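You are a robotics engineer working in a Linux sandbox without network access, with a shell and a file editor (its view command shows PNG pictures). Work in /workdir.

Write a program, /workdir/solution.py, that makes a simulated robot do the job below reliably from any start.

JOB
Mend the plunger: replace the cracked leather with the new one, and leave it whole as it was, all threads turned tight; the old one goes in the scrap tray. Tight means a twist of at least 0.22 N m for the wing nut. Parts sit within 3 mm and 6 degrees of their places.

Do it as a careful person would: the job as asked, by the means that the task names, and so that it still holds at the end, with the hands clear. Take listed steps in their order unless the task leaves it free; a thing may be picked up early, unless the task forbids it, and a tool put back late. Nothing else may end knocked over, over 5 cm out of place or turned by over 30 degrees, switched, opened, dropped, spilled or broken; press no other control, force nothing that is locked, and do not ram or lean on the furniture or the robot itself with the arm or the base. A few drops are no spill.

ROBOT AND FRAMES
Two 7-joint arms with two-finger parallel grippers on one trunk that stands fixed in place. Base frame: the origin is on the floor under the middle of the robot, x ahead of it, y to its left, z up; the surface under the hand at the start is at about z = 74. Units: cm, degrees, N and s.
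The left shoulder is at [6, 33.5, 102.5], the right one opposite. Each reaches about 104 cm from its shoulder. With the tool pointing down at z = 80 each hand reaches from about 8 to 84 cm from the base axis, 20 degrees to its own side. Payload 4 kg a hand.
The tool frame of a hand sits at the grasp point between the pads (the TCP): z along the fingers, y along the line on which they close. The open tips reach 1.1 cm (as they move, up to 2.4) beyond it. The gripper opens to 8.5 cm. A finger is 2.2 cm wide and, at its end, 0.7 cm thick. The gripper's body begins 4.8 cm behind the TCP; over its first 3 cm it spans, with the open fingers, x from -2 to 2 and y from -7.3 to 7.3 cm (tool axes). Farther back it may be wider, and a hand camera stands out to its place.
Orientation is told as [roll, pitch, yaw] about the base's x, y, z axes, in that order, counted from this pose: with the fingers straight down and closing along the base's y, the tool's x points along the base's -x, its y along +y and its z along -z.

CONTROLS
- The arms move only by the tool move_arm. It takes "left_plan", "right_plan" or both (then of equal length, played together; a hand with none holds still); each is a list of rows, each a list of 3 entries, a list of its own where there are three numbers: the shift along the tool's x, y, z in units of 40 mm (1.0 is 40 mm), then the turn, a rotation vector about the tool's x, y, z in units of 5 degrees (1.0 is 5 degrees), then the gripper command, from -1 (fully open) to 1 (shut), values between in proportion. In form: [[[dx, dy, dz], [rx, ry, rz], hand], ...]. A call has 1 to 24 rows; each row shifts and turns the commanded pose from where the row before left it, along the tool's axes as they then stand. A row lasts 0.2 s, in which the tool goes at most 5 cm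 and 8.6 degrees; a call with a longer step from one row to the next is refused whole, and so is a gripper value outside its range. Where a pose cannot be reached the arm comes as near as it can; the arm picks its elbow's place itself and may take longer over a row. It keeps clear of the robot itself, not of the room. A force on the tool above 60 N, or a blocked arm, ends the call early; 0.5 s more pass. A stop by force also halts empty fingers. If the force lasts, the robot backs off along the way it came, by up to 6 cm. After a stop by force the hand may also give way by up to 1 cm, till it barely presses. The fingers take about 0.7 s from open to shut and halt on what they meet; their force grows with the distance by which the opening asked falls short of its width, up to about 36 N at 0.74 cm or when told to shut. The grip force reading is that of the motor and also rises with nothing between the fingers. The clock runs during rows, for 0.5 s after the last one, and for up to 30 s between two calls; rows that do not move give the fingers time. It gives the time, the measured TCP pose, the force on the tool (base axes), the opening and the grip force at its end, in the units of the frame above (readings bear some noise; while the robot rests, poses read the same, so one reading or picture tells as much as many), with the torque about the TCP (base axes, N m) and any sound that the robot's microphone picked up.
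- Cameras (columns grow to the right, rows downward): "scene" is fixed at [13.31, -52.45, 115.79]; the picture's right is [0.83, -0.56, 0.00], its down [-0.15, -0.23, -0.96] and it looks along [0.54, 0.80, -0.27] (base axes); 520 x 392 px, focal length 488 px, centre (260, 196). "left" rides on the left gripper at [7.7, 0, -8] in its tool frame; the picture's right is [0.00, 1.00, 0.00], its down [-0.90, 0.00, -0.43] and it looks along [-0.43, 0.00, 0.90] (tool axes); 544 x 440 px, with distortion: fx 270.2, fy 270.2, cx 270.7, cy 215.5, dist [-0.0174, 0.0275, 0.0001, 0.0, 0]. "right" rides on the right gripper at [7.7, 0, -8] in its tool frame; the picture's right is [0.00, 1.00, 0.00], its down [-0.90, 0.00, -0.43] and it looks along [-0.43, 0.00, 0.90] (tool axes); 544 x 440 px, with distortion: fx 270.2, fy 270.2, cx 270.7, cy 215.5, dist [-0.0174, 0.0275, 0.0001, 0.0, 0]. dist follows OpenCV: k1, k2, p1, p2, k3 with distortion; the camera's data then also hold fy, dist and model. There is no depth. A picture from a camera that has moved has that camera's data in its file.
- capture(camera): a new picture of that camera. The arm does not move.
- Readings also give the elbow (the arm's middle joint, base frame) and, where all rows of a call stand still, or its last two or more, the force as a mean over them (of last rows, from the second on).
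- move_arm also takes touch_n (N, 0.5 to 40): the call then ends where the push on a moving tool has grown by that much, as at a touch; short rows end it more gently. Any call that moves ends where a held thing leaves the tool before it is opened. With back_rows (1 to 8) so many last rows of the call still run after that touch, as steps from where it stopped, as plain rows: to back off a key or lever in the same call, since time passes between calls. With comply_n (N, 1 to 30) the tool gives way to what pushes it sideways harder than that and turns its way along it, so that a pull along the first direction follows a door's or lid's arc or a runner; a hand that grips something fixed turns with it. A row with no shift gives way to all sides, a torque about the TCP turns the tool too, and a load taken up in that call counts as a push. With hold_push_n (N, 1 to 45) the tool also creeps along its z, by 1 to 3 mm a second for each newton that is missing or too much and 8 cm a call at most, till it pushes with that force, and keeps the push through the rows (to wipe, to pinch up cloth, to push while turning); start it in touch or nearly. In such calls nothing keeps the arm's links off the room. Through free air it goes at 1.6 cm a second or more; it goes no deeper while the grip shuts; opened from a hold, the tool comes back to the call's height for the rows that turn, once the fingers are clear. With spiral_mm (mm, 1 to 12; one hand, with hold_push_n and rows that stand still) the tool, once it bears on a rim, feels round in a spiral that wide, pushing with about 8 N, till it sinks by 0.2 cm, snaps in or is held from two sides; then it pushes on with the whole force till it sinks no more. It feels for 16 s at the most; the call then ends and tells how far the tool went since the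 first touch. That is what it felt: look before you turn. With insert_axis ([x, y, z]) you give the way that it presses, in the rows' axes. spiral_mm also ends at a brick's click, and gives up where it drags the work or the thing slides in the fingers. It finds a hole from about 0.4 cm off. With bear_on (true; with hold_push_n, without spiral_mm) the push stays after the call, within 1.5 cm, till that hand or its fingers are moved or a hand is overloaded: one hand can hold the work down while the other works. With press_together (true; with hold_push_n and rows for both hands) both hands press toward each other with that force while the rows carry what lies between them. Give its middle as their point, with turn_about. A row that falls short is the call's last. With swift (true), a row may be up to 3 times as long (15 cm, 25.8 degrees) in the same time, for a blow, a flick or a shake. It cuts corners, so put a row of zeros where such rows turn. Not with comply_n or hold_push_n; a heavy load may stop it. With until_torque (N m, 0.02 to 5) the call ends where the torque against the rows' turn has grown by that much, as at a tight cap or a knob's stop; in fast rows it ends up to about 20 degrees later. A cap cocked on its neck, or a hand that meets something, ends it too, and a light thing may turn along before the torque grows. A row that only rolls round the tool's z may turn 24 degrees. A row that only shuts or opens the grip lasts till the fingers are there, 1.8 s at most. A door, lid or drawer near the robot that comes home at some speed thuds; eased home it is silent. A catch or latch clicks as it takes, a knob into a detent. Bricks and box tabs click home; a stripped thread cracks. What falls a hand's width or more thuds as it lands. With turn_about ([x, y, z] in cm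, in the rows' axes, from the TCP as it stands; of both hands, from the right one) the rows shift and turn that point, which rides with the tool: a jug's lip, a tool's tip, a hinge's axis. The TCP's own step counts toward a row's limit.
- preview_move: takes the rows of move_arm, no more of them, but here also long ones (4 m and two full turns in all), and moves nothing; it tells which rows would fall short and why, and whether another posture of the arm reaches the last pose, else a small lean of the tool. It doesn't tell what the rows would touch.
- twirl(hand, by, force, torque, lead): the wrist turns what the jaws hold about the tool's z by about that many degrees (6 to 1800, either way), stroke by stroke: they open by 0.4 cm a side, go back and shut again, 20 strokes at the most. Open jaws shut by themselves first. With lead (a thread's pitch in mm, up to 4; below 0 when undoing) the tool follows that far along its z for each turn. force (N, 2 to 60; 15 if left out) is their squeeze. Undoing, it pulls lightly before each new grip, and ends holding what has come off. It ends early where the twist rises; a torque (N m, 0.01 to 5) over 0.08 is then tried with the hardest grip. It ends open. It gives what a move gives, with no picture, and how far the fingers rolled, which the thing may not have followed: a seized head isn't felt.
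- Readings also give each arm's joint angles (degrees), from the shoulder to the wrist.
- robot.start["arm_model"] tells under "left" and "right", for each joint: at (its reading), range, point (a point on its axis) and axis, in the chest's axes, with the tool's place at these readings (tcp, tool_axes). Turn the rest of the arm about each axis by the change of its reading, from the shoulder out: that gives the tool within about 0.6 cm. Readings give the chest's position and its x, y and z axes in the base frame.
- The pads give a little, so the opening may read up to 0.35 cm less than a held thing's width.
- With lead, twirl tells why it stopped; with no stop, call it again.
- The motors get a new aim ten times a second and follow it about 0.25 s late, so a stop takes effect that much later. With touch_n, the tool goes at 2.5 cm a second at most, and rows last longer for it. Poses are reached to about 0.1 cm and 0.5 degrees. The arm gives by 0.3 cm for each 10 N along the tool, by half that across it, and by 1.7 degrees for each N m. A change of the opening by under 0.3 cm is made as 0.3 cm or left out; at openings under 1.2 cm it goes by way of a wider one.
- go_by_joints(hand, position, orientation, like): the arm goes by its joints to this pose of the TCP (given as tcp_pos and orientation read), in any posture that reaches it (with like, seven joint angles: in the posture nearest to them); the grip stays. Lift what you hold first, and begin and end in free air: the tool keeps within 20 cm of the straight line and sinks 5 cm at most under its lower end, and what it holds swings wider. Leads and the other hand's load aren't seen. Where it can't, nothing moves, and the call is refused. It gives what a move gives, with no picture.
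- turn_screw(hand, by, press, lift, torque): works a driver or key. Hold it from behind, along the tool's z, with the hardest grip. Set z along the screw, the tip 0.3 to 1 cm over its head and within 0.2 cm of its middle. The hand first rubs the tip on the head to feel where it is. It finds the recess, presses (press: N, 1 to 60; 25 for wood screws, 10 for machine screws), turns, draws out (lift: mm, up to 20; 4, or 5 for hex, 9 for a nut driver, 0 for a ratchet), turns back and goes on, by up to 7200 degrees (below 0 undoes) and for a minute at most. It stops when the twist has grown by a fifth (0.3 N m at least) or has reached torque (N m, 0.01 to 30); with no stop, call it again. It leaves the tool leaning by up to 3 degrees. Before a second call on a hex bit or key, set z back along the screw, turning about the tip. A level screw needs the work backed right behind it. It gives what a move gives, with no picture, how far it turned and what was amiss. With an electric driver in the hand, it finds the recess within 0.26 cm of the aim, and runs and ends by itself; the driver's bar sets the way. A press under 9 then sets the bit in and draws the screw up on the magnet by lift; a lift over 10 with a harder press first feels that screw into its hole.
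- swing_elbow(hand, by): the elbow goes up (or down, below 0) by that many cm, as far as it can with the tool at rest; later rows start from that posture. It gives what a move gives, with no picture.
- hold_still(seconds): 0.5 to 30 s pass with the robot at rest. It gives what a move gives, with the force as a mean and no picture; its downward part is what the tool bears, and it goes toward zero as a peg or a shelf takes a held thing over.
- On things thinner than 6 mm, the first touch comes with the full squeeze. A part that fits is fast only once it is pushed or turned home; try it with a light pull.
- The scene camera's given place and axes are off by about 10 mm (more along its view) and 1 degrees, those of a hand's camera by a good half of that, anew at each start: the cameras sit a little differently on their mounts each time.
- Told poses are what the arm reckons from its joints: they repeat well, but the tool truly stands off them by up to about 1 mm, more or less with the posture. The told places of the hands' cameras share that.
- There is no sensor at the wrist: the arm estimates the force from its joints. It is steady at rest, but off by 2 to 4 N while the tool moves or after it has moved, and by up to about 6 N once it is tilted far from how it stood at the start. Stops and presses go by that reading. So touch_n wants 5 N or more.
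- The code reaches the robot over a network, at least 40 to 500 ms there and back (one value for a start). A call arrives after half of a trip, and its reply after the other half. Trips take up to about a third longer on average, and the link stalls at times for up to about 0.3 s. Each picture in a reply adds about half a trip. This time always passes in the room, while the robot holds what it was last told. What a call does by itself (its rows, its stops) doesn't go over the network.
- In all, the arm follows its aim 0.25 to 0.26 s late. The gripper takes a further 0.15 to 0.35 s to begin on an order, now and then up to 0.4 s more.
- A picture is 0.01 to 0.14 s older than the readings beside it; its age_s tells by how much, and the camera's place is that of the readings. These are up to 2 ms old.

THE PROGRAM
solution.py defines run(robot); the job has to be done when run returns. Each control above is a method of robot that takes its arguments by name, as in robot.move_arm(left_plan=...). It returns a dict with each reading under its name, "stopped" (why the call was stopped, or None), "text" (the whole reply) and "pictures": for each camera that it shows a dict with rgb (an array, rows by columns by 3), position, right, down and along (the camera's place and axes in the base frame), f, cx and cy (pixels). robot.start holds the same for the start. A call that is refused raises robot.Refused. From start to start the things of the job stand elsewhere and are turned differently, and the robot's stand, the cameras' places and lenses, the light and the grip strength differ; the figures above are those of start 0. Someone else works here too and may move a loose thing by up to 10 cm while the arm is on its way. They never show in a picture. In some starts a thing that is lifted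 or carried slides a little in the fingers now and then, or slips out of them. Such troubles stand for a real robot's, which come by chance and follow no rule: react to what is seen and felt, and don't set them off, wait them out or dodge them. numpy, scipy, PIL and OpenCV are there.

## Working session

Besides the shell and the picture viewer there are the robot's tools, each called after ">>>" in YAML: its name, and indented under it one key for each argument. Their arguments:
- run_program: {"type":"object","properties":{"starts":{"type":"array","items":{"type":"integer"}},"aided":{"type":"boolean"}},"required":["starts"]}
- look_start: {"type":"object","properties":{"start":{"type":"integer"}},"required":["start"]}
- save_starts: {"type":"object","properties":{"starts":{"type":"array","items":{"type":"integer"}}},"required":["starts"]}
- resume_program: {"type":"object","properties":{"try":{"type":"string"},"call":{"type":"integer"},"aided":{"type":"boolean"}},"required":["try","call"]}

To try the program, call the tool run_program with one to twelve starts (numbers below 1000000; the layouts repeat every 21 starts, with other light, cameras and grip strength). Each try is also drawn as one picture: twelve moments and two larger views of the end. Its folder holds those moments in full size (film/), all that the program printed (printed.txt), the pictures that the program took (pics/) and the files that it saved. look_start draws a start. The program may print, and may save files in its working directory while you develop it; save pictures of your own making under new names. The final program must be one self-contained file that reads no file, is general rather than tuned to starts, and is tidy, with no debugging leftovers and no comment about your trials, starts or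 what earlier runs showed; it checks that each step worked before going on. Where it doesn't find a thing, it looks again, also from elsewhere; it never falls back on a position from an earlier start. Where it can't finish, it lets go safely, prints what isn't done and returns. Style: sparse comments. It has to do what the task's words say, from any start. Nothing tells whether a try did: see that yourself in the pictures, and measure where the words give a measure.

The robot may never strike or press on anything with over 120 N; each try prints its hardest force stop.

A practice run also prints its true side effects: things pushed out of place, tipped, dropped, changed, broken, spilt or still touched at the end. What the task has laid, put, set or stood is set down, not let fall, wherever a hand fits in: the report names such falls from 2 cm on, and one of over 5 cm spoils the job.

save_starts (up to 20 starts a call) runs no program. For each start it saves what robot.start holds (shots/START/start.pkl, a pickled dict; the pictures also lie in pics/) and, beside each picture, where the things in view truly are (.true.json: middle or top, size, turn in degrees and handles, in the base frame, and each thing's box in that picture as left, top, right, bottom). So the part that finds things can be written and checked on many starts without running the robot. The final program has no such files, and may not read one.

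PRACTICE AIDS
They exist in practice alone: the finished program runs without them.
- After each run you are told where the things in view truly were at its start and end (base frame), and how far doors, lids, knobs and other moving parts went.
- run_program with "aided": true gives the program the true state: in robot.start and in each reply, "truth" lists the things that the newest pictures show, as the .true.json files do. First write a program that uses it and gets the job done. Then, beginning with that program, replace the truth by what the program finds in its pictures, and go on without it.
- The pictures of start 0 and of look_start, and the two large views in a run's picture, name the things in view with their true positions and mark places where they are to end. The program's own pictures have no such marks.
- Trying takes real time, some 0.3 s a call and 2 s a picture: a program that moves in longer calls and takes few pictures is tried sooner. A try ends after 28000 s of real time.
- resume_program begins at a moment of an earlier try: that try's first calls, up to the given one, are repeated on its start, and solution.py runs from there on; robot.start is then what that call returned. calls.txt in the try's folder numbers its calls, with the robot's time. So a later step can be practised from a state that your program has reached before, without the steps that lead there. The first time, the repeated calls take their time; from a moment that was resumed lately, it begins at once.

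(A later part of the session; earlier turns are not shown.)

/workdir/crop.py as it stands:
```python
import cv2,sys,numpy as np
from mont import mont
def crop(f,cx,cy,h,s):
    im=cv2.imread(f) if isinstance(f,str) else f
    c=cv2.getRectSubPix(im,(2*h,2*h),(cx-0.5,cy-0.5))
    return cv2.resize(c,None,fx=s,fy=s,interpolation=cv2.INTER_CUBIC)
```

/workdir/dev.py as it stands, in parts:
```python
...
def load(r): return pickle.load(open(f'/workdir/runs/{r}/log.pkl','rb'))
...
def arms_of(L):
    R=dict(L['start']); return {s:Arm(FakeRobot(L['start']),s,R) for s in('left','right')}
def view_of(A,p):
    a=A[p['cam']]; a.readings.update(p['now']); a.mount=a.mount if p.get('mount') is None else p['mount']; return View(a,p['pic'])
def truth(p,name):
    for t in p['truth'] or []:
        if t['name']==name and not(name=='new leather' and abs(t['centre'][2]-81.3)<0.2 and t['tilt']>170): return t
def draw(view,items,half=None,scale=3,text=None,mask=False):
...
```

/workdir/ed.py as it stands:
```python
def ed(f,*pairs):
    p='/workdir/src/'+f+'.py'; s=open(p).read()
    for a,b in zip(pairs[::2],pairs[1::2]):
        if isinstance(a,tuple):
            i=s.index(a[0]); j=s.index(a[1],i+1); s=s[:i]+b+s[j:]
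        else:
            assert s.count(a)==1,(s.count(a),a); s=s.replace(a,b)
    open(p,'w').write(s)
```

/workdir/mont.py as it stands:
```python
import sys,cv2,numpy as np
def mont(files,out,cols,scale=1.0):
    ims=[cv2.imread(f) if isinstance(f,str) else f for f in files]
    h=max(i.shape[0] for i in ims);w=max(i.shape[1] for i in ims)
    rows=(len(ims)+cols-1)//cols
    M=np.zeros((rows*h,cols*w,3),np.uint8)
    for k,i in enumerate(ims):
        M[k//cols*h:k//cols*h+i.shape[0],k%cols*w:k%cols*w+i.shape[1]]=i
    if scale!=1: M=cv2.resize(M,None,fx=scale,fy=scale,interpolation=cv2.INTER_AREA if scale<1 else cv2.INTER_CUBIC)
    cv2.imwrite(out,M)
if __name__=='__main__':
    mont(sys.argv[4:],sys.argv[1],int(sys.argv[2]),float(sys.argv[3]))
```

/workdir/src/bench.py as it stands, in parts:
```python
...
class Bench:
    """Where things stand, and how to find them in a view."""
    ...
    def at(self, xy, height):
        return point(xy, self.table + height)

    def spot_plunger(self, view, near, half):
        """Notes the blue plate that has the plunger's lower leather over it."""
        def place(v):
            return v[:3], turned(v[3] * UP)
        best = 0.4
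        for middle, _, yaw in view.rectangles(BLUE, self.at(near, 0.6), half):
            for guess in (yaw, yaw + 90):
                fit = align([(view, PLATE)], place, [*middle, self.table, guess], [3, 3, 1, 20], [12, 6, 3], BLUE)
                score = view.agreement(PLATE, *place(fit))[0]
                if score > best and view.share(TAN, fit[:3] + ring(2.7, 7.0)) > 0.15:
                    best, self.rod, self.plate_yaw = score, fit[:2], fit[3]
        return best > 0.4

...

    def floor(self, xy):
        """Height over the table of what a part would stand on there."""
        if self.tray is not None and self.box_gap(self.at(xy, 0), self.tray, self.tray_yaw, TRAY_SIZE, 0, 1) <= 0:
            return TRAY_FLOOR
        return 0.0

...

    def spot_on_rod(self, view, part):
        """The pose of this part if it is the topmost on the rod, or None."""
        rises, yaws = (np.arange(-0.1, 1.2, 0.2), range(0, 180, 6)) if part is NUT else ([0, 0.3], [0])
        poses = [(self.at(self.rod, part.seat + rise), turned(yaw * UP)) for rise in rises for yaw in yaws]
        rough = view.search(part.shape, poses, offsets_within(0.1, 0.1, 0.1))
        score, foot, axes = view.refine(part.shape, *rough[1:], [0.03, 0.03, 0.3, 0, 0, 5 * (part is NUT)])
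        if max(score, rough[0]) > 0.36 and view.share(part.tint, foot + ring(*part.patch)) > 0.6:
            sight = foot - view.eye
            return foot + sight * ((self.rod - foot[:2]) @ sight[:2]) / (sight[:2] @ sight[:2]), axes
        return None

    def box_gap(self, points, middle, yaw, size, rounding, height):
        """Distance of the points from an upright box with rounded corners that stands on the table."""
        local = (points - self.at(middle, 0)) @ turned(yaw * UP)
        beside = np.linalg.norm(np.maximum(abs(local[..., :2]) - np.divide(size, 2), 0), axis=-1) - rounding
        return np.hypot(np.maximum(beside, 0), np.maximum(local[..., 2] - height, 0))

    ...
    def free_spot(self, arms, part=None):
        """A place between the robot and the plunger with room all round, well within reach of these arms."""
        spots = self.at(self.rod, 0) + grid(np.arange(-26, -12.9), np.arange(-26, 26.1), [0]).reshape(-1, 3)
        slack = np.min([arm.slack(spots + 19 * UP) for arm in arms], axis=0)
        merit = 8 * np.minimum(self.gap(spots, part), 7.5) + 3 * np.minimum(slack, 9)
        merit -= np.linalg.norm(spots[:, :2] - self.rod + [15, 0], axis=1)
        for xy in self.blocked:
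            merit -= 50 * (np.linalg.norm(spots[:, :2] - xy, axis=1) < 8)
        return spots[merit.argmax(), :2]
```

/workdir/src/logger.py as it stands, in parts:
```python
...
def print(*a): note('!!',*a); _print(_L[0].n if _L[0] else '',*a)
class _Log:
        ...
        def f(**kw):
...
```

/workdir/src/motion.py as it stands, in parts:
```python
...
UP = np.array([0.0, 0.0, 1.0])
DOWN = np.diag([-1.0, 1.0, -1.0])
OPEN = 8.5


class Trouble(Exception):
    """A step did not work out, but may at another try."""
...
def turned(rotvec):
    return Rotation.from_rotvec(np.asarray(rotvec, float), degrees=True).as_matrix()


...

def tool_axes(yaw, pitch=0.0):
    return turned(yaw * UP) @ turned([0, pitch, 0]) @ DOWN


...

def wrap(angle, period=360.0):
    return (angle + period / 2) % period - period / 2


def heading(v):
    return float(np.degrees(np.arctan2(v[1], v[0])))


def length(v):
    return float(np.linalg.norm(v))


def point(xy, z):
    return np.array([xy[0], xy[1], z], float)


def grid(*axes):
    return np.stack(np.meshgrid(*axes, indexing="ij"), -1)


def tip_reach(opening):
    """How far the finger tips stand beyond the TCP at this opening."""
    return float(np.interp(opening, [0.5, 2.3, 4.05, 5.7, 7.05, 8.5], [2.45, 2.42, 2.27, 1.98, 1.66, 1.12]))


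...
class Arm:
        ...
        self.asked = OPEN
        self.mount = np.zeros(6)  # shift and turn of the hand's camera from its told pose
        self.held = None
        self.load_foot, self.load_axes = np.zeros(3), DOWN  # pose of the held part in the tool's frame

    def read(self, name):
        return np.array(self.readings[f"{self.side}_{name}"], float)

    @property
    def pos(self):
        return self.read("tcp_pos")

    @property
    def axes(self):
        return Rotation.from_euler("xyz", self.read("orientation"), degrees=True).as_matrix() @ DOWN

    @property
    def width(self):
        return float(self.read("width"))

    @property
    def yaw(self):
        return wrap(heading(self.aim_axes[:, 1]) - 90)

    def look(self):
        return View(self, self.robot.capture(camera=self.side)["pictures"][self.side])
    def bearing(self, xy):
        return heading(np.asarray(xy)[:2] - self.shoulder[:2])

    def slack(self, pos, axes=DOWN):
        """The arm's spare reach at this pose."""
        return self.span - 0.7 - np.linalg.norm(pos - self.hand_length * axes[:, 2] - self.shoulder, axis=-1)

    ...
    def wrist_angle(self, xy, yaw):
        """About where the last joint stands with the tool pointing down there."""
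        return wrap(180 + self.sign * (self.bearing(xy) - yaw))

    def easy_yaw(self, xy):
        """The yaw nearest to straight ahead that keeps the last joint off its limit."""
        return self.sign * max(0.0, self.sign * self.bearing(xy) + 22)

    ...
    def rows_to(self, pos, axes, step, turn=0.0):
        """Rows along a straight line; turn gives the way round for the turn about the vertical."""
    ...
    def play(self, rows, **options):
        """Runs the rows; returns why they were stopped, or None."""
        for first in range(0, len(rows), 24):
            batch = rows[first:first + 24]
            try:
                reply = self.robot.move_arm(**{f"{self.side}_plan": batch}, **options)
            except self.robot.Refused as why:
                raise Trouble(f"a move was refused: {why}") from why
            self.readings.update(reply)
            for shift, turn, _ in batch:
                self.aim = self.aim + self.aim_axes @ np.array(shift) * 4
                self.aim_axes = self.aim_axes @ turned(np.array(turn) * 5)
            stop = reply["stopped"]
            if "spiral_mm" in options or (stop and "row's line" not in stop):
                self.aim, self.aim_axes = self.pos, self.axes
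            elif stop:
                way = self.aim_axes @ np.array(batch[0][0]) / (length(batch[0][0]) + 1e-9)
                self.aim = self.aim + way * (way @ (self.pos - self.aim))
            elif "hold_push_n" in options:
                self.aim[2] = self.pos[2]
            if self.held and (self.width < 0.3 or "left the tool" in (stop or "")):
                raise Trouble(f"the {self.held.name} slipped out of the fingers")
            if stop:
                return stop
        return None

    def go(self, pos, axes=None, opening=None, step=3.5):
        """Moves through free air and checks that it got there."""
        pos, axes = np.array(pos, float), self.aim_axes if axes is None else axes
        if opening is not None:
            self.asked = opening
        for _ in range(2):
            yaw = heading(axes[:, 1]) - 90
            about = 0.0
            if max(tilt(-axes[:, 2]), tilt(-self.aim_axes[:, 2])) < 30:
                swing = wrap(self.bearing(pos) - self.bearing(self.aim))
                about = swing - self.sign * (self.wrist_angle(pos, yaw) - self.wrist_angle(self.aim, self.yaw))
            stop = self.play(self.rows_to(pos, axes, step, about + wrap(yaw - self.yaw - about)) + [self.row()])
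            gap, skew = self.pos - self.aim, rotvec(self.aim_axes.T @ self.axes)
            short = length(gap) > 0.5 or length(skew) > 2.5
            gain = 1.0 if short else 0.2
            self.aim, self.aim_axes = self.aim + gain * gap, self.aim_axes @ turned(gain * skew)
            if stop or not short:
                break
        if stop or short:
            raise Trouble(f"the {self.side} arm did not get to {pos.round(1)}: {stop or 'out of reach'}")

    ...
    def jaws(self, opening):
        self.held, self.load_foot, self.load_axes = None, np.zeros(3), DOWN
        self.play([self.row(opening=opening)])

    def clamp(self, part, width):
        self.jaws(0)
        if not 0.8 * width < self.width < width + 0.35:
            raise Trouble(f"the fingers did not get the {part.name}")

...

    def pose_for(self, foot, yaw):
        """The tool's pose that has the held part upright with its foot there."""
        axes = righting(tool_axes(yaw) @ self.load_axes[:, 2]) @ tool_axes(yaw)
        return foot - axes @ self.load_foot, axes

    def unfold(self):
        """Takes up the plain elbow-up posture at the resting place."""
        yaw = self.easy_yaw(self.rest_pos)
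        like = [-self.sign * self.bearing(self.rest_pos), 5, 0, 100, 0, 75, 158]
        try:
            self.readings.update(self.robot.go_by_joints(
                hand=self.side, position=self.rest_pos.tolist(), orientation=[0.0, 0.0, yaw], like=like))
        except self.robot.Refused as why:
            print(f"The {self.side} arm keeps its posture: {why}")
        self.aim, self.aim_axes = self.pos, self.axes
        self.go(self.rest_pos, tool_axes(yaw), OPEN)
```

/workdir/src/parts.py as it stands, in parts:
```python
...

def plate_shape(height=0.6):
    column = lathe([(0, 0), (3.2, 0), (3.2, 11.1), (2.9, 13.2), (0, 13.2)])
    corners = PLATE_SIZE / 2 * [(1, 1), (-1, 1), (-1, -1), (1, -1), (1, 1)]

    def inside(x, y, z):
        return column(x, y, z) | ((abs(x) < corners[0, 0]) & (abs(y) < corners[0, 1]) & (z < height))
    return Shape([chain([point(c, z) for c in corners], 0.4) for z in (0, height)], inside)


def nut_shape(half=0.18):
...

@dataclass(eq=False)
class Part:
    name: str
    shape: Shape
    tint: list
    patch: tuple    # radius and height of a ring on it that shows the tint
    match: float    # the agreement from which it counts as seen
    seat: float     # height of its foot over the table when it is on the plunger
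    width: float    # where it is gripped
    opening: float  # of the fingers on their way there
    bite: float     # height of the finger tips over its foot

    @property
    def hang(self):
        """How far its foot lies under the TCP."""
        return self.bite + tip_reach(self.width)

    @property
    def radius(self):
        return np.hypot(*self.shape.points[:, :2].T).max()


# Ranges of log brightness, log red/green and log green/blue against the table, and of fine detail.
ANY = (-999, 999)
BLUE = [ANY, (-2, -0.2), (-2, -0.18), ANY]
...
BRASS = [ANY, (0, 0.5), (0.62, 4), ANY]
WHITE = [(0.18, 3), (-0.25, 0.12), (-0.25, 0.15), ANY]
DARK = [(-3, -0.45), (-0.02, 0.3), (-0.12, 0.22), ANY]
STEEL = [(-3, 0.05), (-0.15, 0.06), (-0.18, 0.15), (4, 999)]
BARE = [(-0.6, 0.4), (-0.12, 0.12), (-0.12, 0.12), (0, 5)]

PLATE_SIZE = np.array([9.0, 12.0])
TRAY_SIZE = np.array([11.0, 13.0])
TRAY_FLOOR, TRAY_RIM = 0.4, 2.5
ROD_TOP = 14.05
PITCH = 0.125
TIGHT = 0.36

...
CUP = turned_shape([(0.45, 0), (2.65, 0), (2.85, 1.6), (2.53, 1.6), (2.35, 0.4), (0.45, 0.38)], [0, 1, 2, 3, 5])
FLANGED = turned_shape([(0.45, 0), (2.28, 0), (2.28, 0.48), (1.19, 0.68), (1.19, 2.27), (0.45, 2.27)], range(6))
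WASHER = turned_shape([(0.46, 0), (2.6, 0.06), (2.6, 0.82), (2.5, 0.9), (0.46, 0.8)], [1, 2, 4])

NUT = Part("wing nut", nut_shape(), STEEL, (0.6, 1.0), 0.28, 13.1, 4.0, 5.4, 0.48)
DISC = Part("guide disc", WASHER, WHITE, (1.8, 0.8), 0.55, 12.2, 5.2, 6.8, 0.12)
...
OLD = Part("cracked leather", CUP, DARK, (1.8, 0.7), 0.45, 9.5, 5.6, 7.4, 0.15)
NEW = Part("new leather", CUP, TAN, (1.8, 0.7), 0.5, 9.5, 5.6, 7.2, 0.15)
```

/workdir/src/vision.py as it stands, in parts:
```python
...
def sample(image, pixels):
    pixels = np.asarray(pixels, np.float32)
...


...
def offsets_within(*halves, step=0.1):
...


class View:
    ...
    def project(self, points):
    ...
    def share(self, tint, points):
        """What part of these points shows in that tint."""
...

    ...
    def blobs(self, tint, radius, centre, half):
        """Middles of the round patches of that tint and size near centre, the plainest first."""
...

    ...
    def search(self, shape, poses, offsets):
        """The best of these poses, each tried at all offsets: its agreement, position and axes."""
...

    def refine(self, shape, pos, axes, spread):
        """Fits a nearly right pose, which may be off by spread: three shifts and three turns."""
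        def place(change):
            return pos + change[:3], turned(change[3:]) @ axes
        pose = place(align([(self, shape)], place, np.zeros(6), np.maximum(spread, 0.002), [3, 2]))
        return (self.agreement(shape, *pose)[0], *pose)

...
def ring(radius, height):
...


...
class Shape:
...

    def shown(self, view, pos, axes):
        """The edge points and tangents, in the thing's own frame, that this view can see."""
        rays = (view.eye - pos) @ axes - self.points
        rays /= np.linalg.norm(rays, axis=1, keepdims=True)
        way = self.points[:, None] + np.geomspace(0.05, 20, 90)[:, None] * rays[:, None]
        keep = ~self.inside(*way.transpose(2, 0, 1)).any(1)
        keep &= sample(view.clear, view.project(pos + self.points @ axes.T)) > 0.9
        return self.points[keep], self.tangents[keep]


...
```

View /workdir/v/a.png

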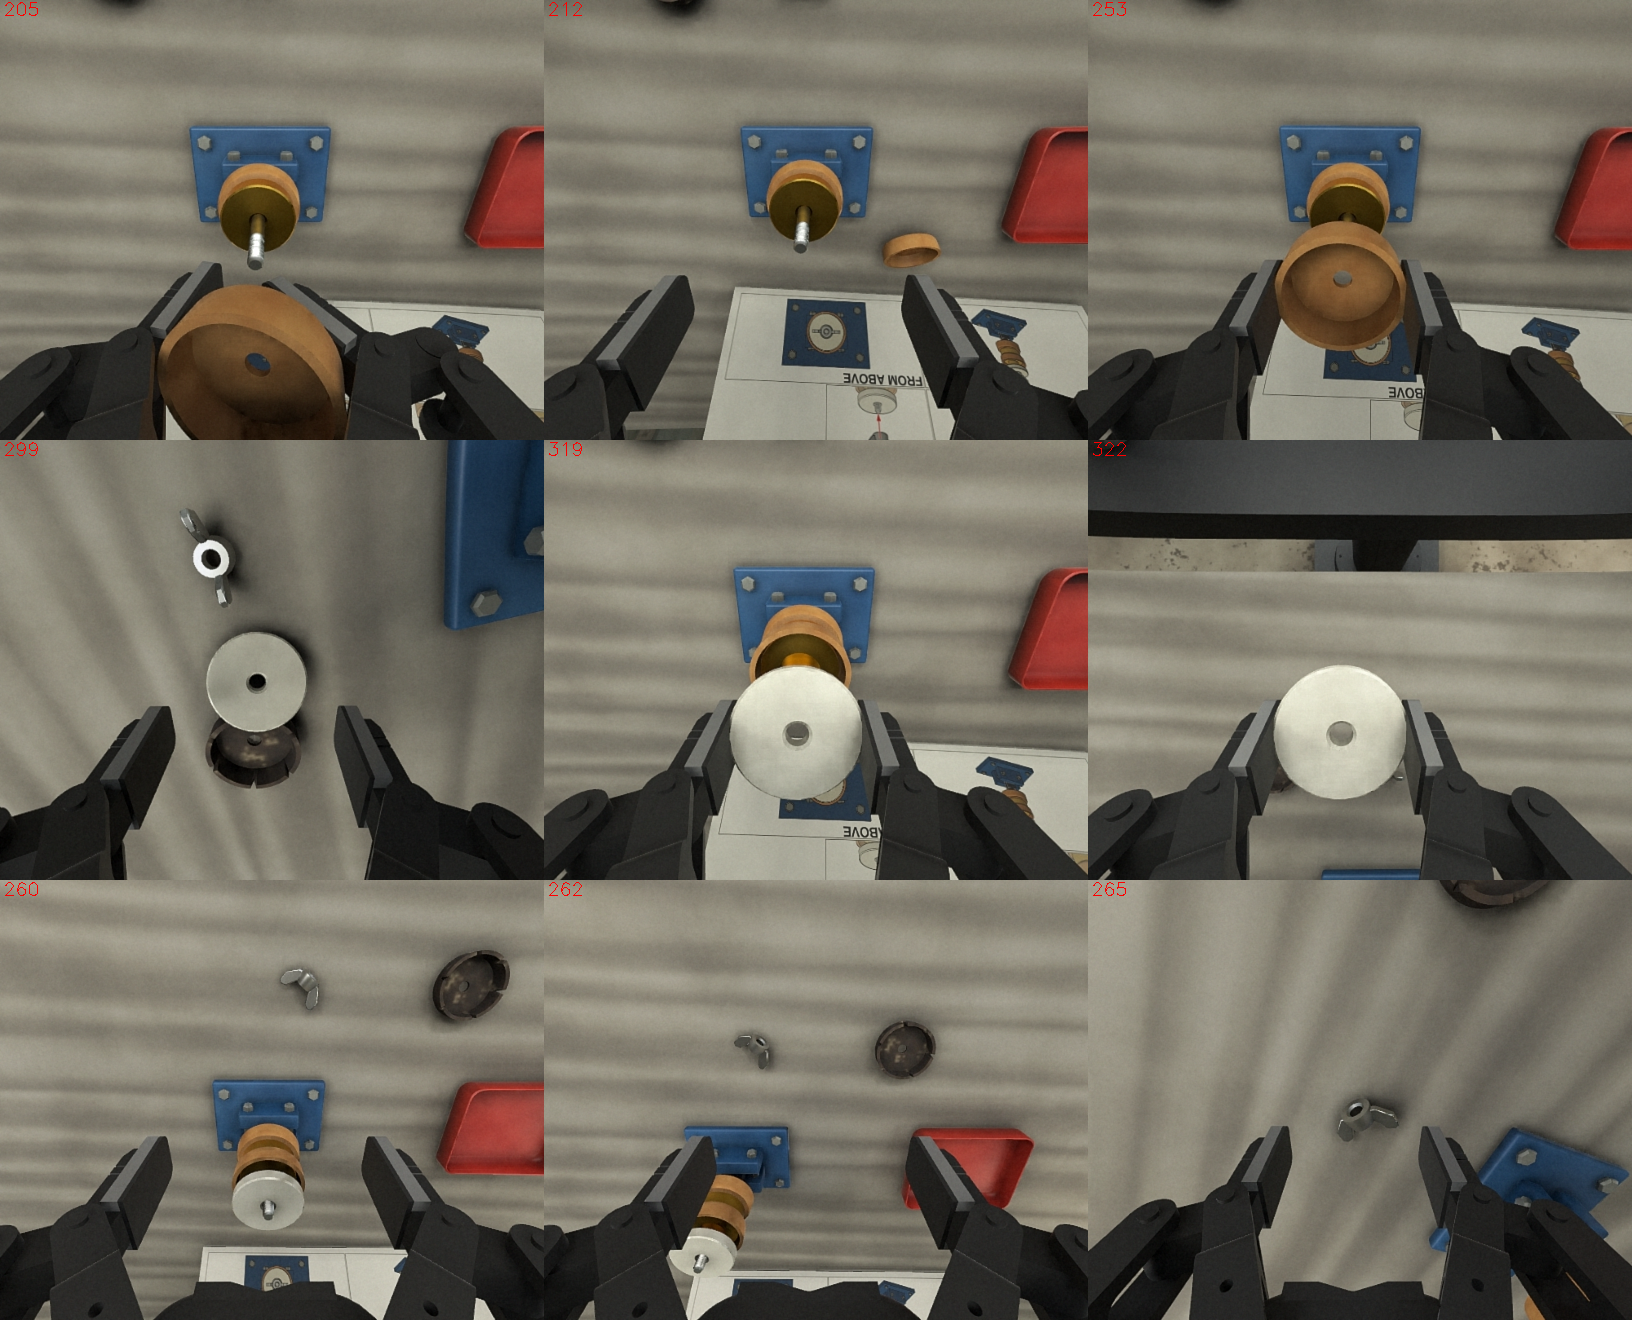

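```bash
cd /workdir && grep -h " seat " runs/02[12]*/notes.txt | awk '{print $(NF-1),$NF}' | sort | uniq -c | awk '{printf "%s:%s ", $2,$3}'; cp -r src src_v1; python - <<'E'
from ed import ed
ed('motion',
('def tool_axes(','def wrap('),'''def stance(yaw, pitch=0.0):
    return turned(yaw * UP) @ turned([0, pitch, 0])


def tool_axes(yaw, pitch=0.0):
    """A pitch above 0 raises the camera's side of the hand."""
    return stance(yaw, pitch) @ DOWN


def yaw_of(axes):
    return wrap(heading(axes[:, 1]) - 90)


def tilt(axis):
    return float(np.degrees(np.arccos(np.clip(axis[2], -1, 1))))


def righting(axis):
    """The tool's pitch at which this axis, given in the tool's frame, stands upright."""
    return 90 + wrap(heading([-axis[2], axis[0]]) - 90)


''',
'return wrap(heading(self.aim_axes[:, 1]) - 90)','return yaw_of(self.aim_axes)',
'''    def easy_yaw(''','''    def reaches(self, pos, axes):
        """A hand that leans far has to come from the arm's own side."""
        inward = self.sign * wrap(self.bearing(pos) - heading(axes[:, 2]))
        return (0 < self.slack(pos, axes) < self.span - 30 and abs(self.wrist_angle(pos, yaw_of(axes))) < 166
                and (tilt(-axes[:, 2]) < 35 or 15 < inward < 90))

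    def easy_yaw(''',
('''            yaw = heading(axes[:, 1]) - 90
''','''            stop = self.play(self.rows_to(pos, axes, step, about'''),'''            yaw, swing = yaw_of(axes), wrap(self.bearing(pos) - self.bearing(self.aim))
            about = swing - self.sign * (self.wrist_angle(pos, yaw) - self.wrist_angle(self.aim, self.yaw))
''',
'''    def clamp(''','''    def release(self):
        self.jaws(min(OPEN, self.width + PLAY + 0.2))

    def clamp(''',
('''    def pose_for(''','''    def unfold('''),'''    @property
    def level_pitch(self):
        return righting(self.load_axes[:, 2])

    def pose_for(self, foot, yaw):
        """The tool's pose that has the held part upright with its foot there."""
        axes = tool_axes(yaw, self.level_pitch)
        return foot - axes @ self.load_foot, axes

''',
'OPEN = 8.5\n','OPEN = 8.5\nPLAY = 1.5  # by which the fingers stand wider than what they are about to grip\nPITCH_RANGE = (-45, 75)  # in which the hand keeps off the table\n')
ed('vision',
'''    def shown(''','''    def resting(self, place, axes):
        """Its pose when it lies on that place, turned like that."""
        points = self.points @ axes.T
        return place - point((points.min(0) + points.max(0)) / 2, points[:, 2].min()), axes

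    def shown(''')
ed('parts',
('@dataclass','# Ranges of log'),'''@dataclass(eq=False)
class Part:
    name: str
    shape: Shape
    tint: list
    patch: tuple  # radius and height of a ring on it that shows the tint
    match: float  # the agreement from which it counts as seen
    tilts: tuple  # at which it can lie on a flat top
    seat: float   # height of its foot over the table when it is on the plunger
    width: float  # where it is gripped when it stands upright
    bite: float   # height of the finger tips over its foot then
    waist: float  # height of its widest place, where it is gripped otherwise

    @property
    def hang(self):
        """How far its foot lies under the TCP."""
        return self.bite + tip_reach(self.width)

    @property
    def radius(self):
        return np.hypot(*self.shape.points[:, :2].T).max()


''',
('NUT = Part(','0.15)\nNEW'),'''NUT = Part("wing nut", nut_shape(), STEEL, (0.6, 1.0), 0.28, (0, 101), 13.1, 4.0, 0.48, 1.65)
DISC = Part("guide disc", WASHER, WHITE, (1.8, 0.8), 0.55, (0,), 12.2, 5.2, 0.12, 0.45)
FOLLOWER = Part("follower", FLANGED, BRASS, (1.7, 0.6), 0.45, (0, 121, 180), 9.9, 2.4, 1.3, 0.3)
OLD = Part("cracked leather", CUP, DARK, (1.8, 0.7), 0.45, (0, 180), 9.5, 5.7, 0.15, @''',
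'@0.15)','0.9)',
'0.5, 9.5, 5.6, 7.2, 0.15)','0.5, (0, 180), 9.5, 5.7, 0.15, 0.9)',
'PITCH = 0.125','LEAD = 0.125','TIGHT = 0.36','TIGHT = 0.42')
E
grep -h -o "w [0-9.]*" /dev/null; python - <<'E'
import pickle,glob,collections
W=collections.defaultdict(list)
for r in sorted(glob.glob('runs/022_*')):
    for c in pickle.load(open(r+'/log.pkl','rb'))['calls']:
        if 'clamp' in c['tag'] and 'nut' not in c['tag']: W[c['tag'].split('/')[2]+c['side']].append(c[c['side']+'_width'])
for k,v in W.items(): print(k,sorted(v))
E
```

```text
disc:-0.01 disc:-0.02 disc:0.0 disc:0.01 disc:0.02 disc:0.04 follower:-0.01 follower:-0.02 follower:-0.03 follower:0.0 follower:0.02 follower:0.03 follower:0.04 follower:0.05 follower:0.06 leather:-0.07 leather:0.04 leather:0.05 leather:0.07 leather:0.09 leather:0.1 leather:0.11 leather:0.12 leather:0.14 leather:0.79 leather:0.82 leather:2.19 nut:0.78 nut:0.79 nut:0.81 nut:0.82 nut:0.83 nut:0.85 nut:0.87 nut:0.89 removeright [2.39, 2.4, 2.4, 2.4, 2.4, 2.4, 2.4, 2.4, 2.41, 2.41, 2.41, 2.41, 5.04, 5.05, 5.06, 5.06, 5.07, 5.08, 5.08, 5.08, 5.08, 5.08, 5.11, 5.13, 5.18, 5.18, 5.18, 5.19, 5.19, 5.19, 5.19, 5.19, 5.2, 5.21, 5.21, 5.22]
removeleft [5.62, 5.62, 5.63, 5.63, 5.63, 5.63, 5.64, 5.64, 5.64, 5.64, 5.64, 5.64]
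fitright [2.35, 2.35, 2.37, 2.38, 2.39, 2.4, 2.4, 2.4, 2.4, 2.4, 2.4, 2.41, 2.41, 5.01, 5.04, 5.06, 5.07, 5.07, 5.07, 5.08, 5.08, 5.08, 5.09, 5.11, 5.12, 5.12, 5.16, 5.16, 5.16, 5.18, 5.18, 5.18, 5.19, 5.19, 5.19, 5.2, 5.21, 5.22, 5.22]
scrapleft [5.04, 5.06, 5.06, 5.08, 5.08, 5.08, 5.08, 5.12, 5.13]
fitleft [5.07]
```

```bash
cd /workdir && sed -i 's/9.5, 5.7, 0.15/9.5, 5.6, 0.15/' src/parts.py && python - <<'E'
from ed import ed
ed('bench',
('    def floor(','    def spot_on_rod('),'''    def in_tray(self, xy):
        return self.tray is not None and self.box_gap(self.at(xy, 0), self.tray, self.tray_yaw, TRAY_SIZE, 0, 1) <= 0

    def floor(self, xy):
        """The point on which a part would stand there."""
        on_plate = self.box_gap(self.at(xy, 0), self.rod, self.plate_yaw, PLATE_SIZE, 0, 1) <= 0
        return self.at(xy, PLATE_TOP if on_plate else TRAY_FLOOR if self.in_tray(xy) else 0.0)

    def fits_at(self, view, part, xy):
        """The ways in which the part may lie about there, each with its agreement; the odd ones count for less."""
        shape, floor = part.shape, self.floor(xy)
        propped = [] if part is NUT else [abs(flat - 20) for flat in part.tilts if flat in (0, 180)]
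        for angle in [*part.tilts, *propped]:
            yaws = range(0, 360, 12) if angle % 180 else range(0, 180, 9) if part is NUT else [0]
            poses = [shape.resting(floor, stance(yaw, -angle)) for yaw in yaws]
            rough = view.search(shape, poses, offsets_within(1.35, 1.35, 0, step=0.15))
            if angle in part.tilts:
                rough = view.refine(shape, *rough[1:], [1, 1, 0, 0, 0, 10 * (len(yaws) > 1)])
                yield rough
            if part is not NUT:
                score, *pose = view.refine(shape, *rough[1:], [1, 1, 1, 10, 10, 10 * (len(yaws) > 1)], [6, 4, 2])
                yield score - 0.12, *pose

    def spot(self, view, part, near, half):
        """The pose of this part where it lies loose near that place, or None."""
        best = (part.match, None, None)
        for middle in view.blobs(part.tint, part.patch[0] + 0.9, self.at(near, part.patch[1]), half)[:6]:
            if part is NUT and view.share(BARE, middle + ring(3.5, 0)) < 0.35:
                continue
            for score, foot, axes in self.fits_at(view, part, middle):
                if score > best[0] and view.share(part.tint, foot + ring(*part.patch) @ axes.T) > 0.65:
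                    best = score, foot, axes
            if best[0] > part.match + 0.15:
                break
        if best[1] is None:
            return None
        self.lying[part] = best[1][:2]
        return best[1:]

''',
'''        spots = self.at(self.rod, 0) + grid(np.arange(-26, -12.9), np.arange(-26, 26.1), [0]).reshape(-1, 3)
''','''        ways = grid(np.arange(-26, -5.9), np.arange(-26, 26.1), [0]).reshape(-1, 3)
        spots, distances = self.at(self.rod, 0) + ways, np.linalg.norm(ways, axis=1)
''',
'''        merit -= np.linalg.norm(spots[:, :2] - self.rod + [15, 0], axis=1)
''','''        merit -= distances + 0.2 * abs(ways[:, 1])
        for xy in self.lying.values():  # so that no part is carried over another
            merit += 25 * np.minimum(np.linalg.norm(ways[:, :2] / distances[:, None] - unit(xy - self.rod), axis=1), 0.5)
''')
ed('motion','''def point(''','''def unit(v):
    return v / (length(v) + 1e-9)


def point(''','self.aim_axes @ np.array(batch[0][0]) / (length(batch[0][0]) + 1e-9)','self.aim_axes @ unit(np.array(batch[0][0]))')
ed('vision','def refine(self, shape, pos, axes, spread):','def refine(self, shape, pos, axes, spread, reaches=(3, 2)):','0.002), [3, 2]))','0.002), reaches))')
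ed('parts','def plate_shape(height=0.6):','def plate_shape():','(z < height))','(z < PLATE_TOP))','for z in (0, height)]','for z in (0, PLATE_TOP)]','PLATE_SIZE = np.array([9.0, 12.0])','PLATE_SIZE, PLATE_TOP = np.array([9.0, 12.0]), 0.6')
ed('bench','self.at(near, 0.6), half','self.at(near, PLATE_TOP), half')
E
cat > t2.py <<'E'
from dev import *
from multiprocessing import Pool
NM={'wing nut':NUT,'nylon guide disc':DISC,'plunger follower':FOLLOWER,'cracked leather':OLD,'new leather':NEW}
def one(r):
    cv2.setNumThreads(1)
    L=load(r); A=arms_of(L); out=[]; rod=tray=None
    for p in L['pics']:
        t=truth(p,'plunger spacer'); rod=np.array(t['centre'][:2]) if t else rod
        t=truth(p,'scrap tray'); tray=np.array(t['centre'][:2]) if t else tray
        if not('pick' in p['tag'] or 'find/' in p['tag']) or rod is None: continue
        v=view_of(A,p); B=Bench(); B.rod=rod; B.tray=tray
        for nm,part in NM.items():
            t=truth(p,nm)
            if not t or t['centre'][2]>78 or length((np.array(t['centre'])-v.arm.pos)[:2])>(4 if t['tilt']<3 else 20): continue
            t0=time.time(); pose=B.spot(v,part,v.arm.pos,24); dt=time.time()-t0
            if not pose: out.append((r,p['n'],nm,t['tilt'],'MISS',dt)); continue
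            c=pose[0]+pose[1][:,2]*part.shape.points[:,2].max()/2; e=c-t['centre']; tl=tilt(pose[1][:,2])
            tt=min(t['tilt'],180-t['tilt']) if part is DISC else t['tilt']
            out.append((r,p['n'],nm,t['tilt'],'ok' if length(e)<0.35 and abs(tl-tt)<4 and tt<3 else f'{e} {tl:.0f} z{v.arm.pos[2]:.0f} '+str(np.array([f[0] for f in B.fits_at(v,part,c)])),dt))
    return out
if __name__=='__main__':
    R=sum(Pool(os.cpu_count()).map(one,[os.path.basename(r) for r in sys.argv[1:]],1),[])
    for x in R:
        if x[4]!='ok': print(*x[:5])
    print(len(R),sum(x[4]=='ok' for x in R),'time',np.percentile([x[5] for x in R],[50,100]))
E
nproc; OMP_NUM_THREADS=1 OPENBLAS_NUM_THREADS=1 python t2.py runs/022_*
```

```text
2
022_start12 296 nylon guide disc 159 [ 0.01 -0.13 -0.95] 0 z93 [0.94 0.86 0.86]
022_start12 299 nylon guide disc 159 [-0.04 -0.11 -0.13] 22 z80 [0.54 0.86 0.86]
022_start12 302 nylon guide disc 159 [ 0.12 -0.01 -0.95] 0 z93 [0.93 0.84 0.85]
022_start12 305 nylon guide disc 159 [-0.03 -0.07 -0.1 ] 22 z80 [0.57 0.86 0.86]
022_start4 252 wing nut 0 [-4.75  6.71 -0.37] 101 z93 [0.21 0.41]
022_start4 254 wing nut 0 [ 0.09  0.13 -0.37] 101 z81 [0.39 0.28]
022_start4 256 wing nut 0 [-8.74  7.36 -0.37] 101 z93 [0.16 0.49]
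022_start7 260 wing nut 101 [-0.07 -0.03  0.03] 101 z93 [0.21 0.46]
022_start7 262 wing nut 101 [-0.19  0.09  0.03] 101 z93 [0.32 0.37]
022_start7 265 wing nut 101 [ 0.06 -0.21  0.03] 101 z81 [0.29 0.38]
022_start7 268 wing nut 101 [0.1  0.01 0.03] 101 z93 [0.19 0.35]
022_start7 270 wing nut 101 [-0.08 -0.14  0.03] 101 z93 [0.47 0.59]
022_start7 273 wing nut 101 [ 0.02 -0.13  0.03] 101 z81 [0.34 0.54]
022_start7 282 wing nut 101 [-0.07 -0.    0.03] 101 z93 [0.22 0.37]
022_start7 284 wing nut 101 [-0.34  0.25  0.03] 101 z93 [0.27 0.46]
022_start7 286 wing nut 101 [-0.38 -0.06  0.03] 101 z93 [0.26 0.37]
022_start7 288 wing nut 101 [ 0.11 -0.12  0.03] 101 z93 [0.35 0.51]
022_start7 291 wing nut 101 [ 0.14 -0.07  0.03] 101 z81 [0.24 0.44]
022_start7 294 wing nut 101 MISS
022_start7 296 wing nut 101 [-0.2   0.65  0.03] 101 z93 [0.28 0.4 ]
022_start7 299 wing nut 101 [0.13 0.09 0.03] 101 z81 [0.2  0.34]
022_start7 301 wing nut 101 MISS
022_start7 303 wing nut 101 [-0.3   0.24  0.03] 101 z93 [0.27 0.39]
022_start7 305 wing nut 101 MISS
022_start7 307 wing nut 101 [ 0.01 -0.09  0.03] 101 z92 [0.24 0.48]
022_start7 310 wing nut 101 [ 0.12 -0.04  0.03] 101 z81 [0.26 0.46]
022_start7 313 wing nut 101 [ 1.45 15.42  0.03] 101 z93 [0.21 0.42]
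022_start7 315 wing nut 101 [-0.37  0.3   0.03] 101 z93 [0.29 0.41]
022_start7 318 wing nut 101 [0.17 0.11 0.03] 101 z81 [0.18 0.35]
022_start7 320 wing nut 101 [ 1.5  15.68  0.03] 101 z93 [0.17 0.41]
022_start7 322 wing nut 101 [-0.35  0.32  0.03] 101 z93 [0.33 0.45]
022_start7 325 wing nut 101 [0.58 0.39 0.03] 101 z81 [0.2  0.38]
022_start7 328 wing nut 101 [ 1.46 15.55  0.03] 101 z93 [0.2 0.4]
022_start7 330 wing nut 101 [-0.03 -0.11  0.03] 101 z93 [0.28 0.44]
022_start7 332 wing nut 101 [-0.2   0.39  0.03] 101 z93 [0.2  0.35]
022_start7 334 wing nut 101 [-0.25  0.22  0.03] 101 z93 [0.27 0.48]
022_start7 336 wing nut 101 [-0.32 -0.11  0.03] 101 z93 [0.27 0.33]
022_start7 338 wing nut 101 [ 0.05 -0.07  0.03] 101 z93 [0.31 0.52]
022_start7 341 wing nut 101 MISS
022_start7 344 wing nut 101 [ 0.03 -0.11  0.03] 101 z93 [0.28 0.45]
022_start7 349 wing nut 101 [ 0.04 -0.07  0.03] 101 z81 [0.24 0.44]
022_start7 352 wing nut 101 [-0.04  0.66  0.03] 101 z93 [0.25 0.33]
022_start7 354 wing nut 101 [-0.38  0.3   0.03] 101 z93 [0.23 0.46]
022_start7 356 wing nut 101 [-0.35 -0.06  0.03] 101 z93 [0.28 0.27]
022_start7 358 wing nut 101 [ 0.01 -0.04  0.03] 101 z92 [0.33 0.55]
022_start7 361 wing nut 101 [ 0.14 -0.06  0.03] 101 z81 [0.22 0.5 ]
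022_start7 364 wing nut 101 MISS
022_start7 366 wing nut 101 [-0.36  0.48  0.03] 101 z93 [0.26 0.43]
022_start7 368 wing nut 101 [-0.34 -0.07  0.03] 101 z93 [0.27 0.33]
022_start7 370 wing nut 101 [ 0.   -0.06  0.03] 101 z93 [0.31 0.5 ]
022_start7 373 wing nut 101 [ 0.16 -0.04  0.03] 101 z81 [0.25 0.46]
022_start7 376 wing nut 101 [-0.31  0.33  0.03] 101 z93 [0.22 0.31]
022_start7 378 wing nut 101 [-0.33  0.48  0.03] 101 z93 [0.3  0.46]
022_start7 381 wing nut 101 [0.07 0.08 0.03] 101 z81 [0.2  0.31]
022_start7 383 wing nut 101 [ 0.24 -0.45  0.03] 101 z93 [0.18 0.38]
022_start7 385 wing nut 101 [-0.35  0.27  0.03] 101 z93 [0.3  0.46]
022_start7 387 wing nut 101 MISS
022_start7 389 wing nut 101 [-0.34  0.32  0.03] 101 z93 [0.28 0.41]
022_start7 391 wing nut 101 [-0.45 -0.35  0.03] 101 z93 [0.27 0.34]
022_start7 393 wing nut 101 [ 0.01 -0.06  0.03] 101 z93 [0.33 0.51]
022_start7 396 wing nut 101 [ 0.11 -0.05  0.03] 101 z81 [0.26 0.49]
022_start7 399 wing nut 101 MISS
022_start7 401 wing nut 101 [-0.15  0.71  0.03] 101 z93 [0.24 0.45]
022_start7 403 wing nut 101 [-0.32 -0.04  0.03] 101 z93 [0.24 0.35]
022_start7 405 wing nut 101 [ 0.02 -0.06  0.03] 101 z93 [0.39 0.5 ]
022_start7 408 wing nut 101 [ 0.09 -0.05  0.03] 101 z81 [0.3  0.52]
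316 250 time [0.59 2.21]
```

```bash
cd /workdir && cat > t3.py <<'E'
from dev import *
ims=[]
for r,ns in (('022_start7',(265,273,291,294,299,325,361,381,313)),('022_start4',(252,254,256))):
    L=load(r); A=arms_of(L)
    for p in L['pics']:
        if p['n'] in ns:
            v=view_of(A,p); B=Bench(); B.rod=np.array([99,99.]); t=truth(p,'wing nut'); c=np.array(t['centre'])
            F=list(B.fits_at(v,NUT,c)); f=F[int(t['tilt']>50)]
            print(p['n'],t['yaw'],yaw_of(f[2]),f[0],v.share(NUT.tint,f[1]+ring(*NUT.patch)@f[2].T),(v.blobs(NUT.tint,1.5,B.at(c,1),24)-c)[:3,:2].round(1).tolist())
            a=draw(v,[(NUT.shape,f[1],f[2])],half=50,scale=4,text=str(p['n']))
            ims.append(a)
mont(ims,'v/a.png',4)
E
python t3.py
```

```text
265 -132.0 133.82640510006934 0.39977 1.0 [[-0.2, 0.5], [17.8, 1.2], [11.0, 1.5]]
273 -132.0 132.60749090812442 0.36841023 1.0 [[-0.2, 0.5], [2.5, 14.0], [3.2, -14.0]]
291 -164.0 108.71667323118834 0.43804955 0.918749988079071 [[0.0, 0.5], [10.0, -7.5], [16.5, 2.5]]
294 -164.0 96.10644204710593 0.35716337 0.6812890768051147 [[-0.5, 0.2], [17.0, 2.5], [16.5, -7.2]]
299 -164.0 109.98250199957772 0.3538467 0.8209375143051147 [[-0.5, 0.2], [12.8, 4.5], [10.0, -9.5]]
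313 -164.0 -57.51152606065787 0.32718068 0.03929687663912773 [[-0.2, 0.2], [17.0, 2.5], [16.5, -7.2]]
325 -164.0 96.0288108925946 0.33513173 0.7948046922683716 [[0.0, 0.5], [12.8, -0.5], [9.8, -7.2]]
361 -164.0 108.6859134165075 0.49639148 0.9494531154632568 [[0.2, 0.8], [10.0, -7.5], [16.8, 2.8]]
381 -164.0 109.18387694434023 0.31264767 0.8149999976158142 [[-0.5, 0.2], [10.0, -8.7], [1.2, 15.0]]
252 90.0 -3.590835920402668 0.3590874 1.0 [[0.0, 0.0], [19.0, 4.8], [18.8, -5.0]]
254 90.0 -0.9344642988727969 0.39054665 0.6264452934265137 [[-0.2, 0.0], [15.2, 2.5], [15.2, -2.2]]
256 90.0 10.280700257243211 0.32522646 1.0 [[0.0, 0.0], [19.0, 4.8], [18.8, -5.0]]
```

View /workdir/v/a.png

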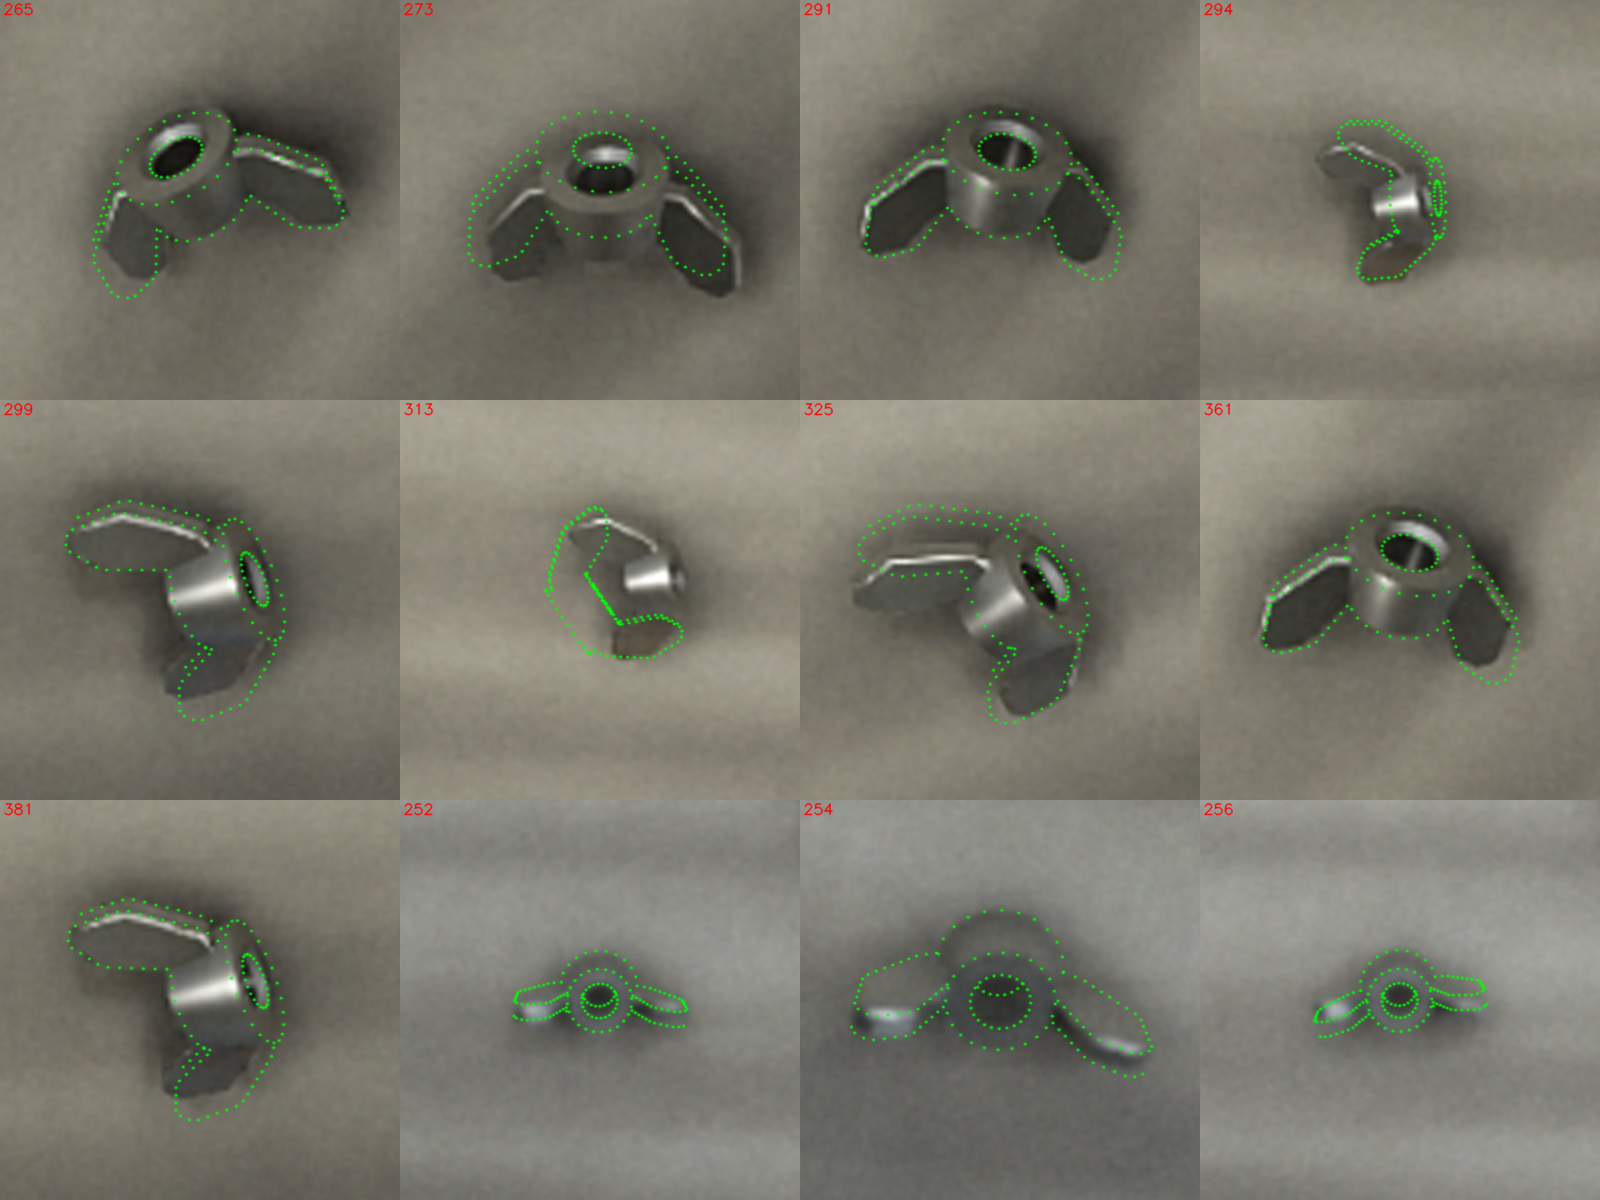

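```bash
cd /workdir && cat > t4.py <<'E'
from dev import *
L=load('022_start7'); A=arms_of(L); ims=[]
for p in L['pics']:
    if p['n'] in (265,273,291,299,361,325,349,310):
        v=view_of(A,p); t=truth(p,'wing nut'); ax=stance(t['yaw']+270,-101); foot=np.array(t['centre'])-1.15*ax[:,2]
        g=grid(np.linspace(2.8,-0.5,330),np.linspace(-2.5,2.5,500)); 
        P=np.dstack([np.full(g.shape[:2],0.18),g[...,1],g[...,0]])
        im=sample(v.lens['rgb'][:,:,::-1].astype(np.float32),v.project(foot+P@ax.T)); im=np.clip(im*1.8,0,255).astype(np.uint8)
        for k in np.arange(-2,2.1,0.5):
            for h in np.arange(0,2.6,0.5): cv2.circle(im,(int((k+2.5)*100),int((2.8-h)*100)),2,(0,0,255) if k%1==0 and h%1==0 else (0,255,0),-1)
        ims.append(im)
mont(ims[:6],'v/a.png',3)
E
python t4.py
```

```text
(no output)
```

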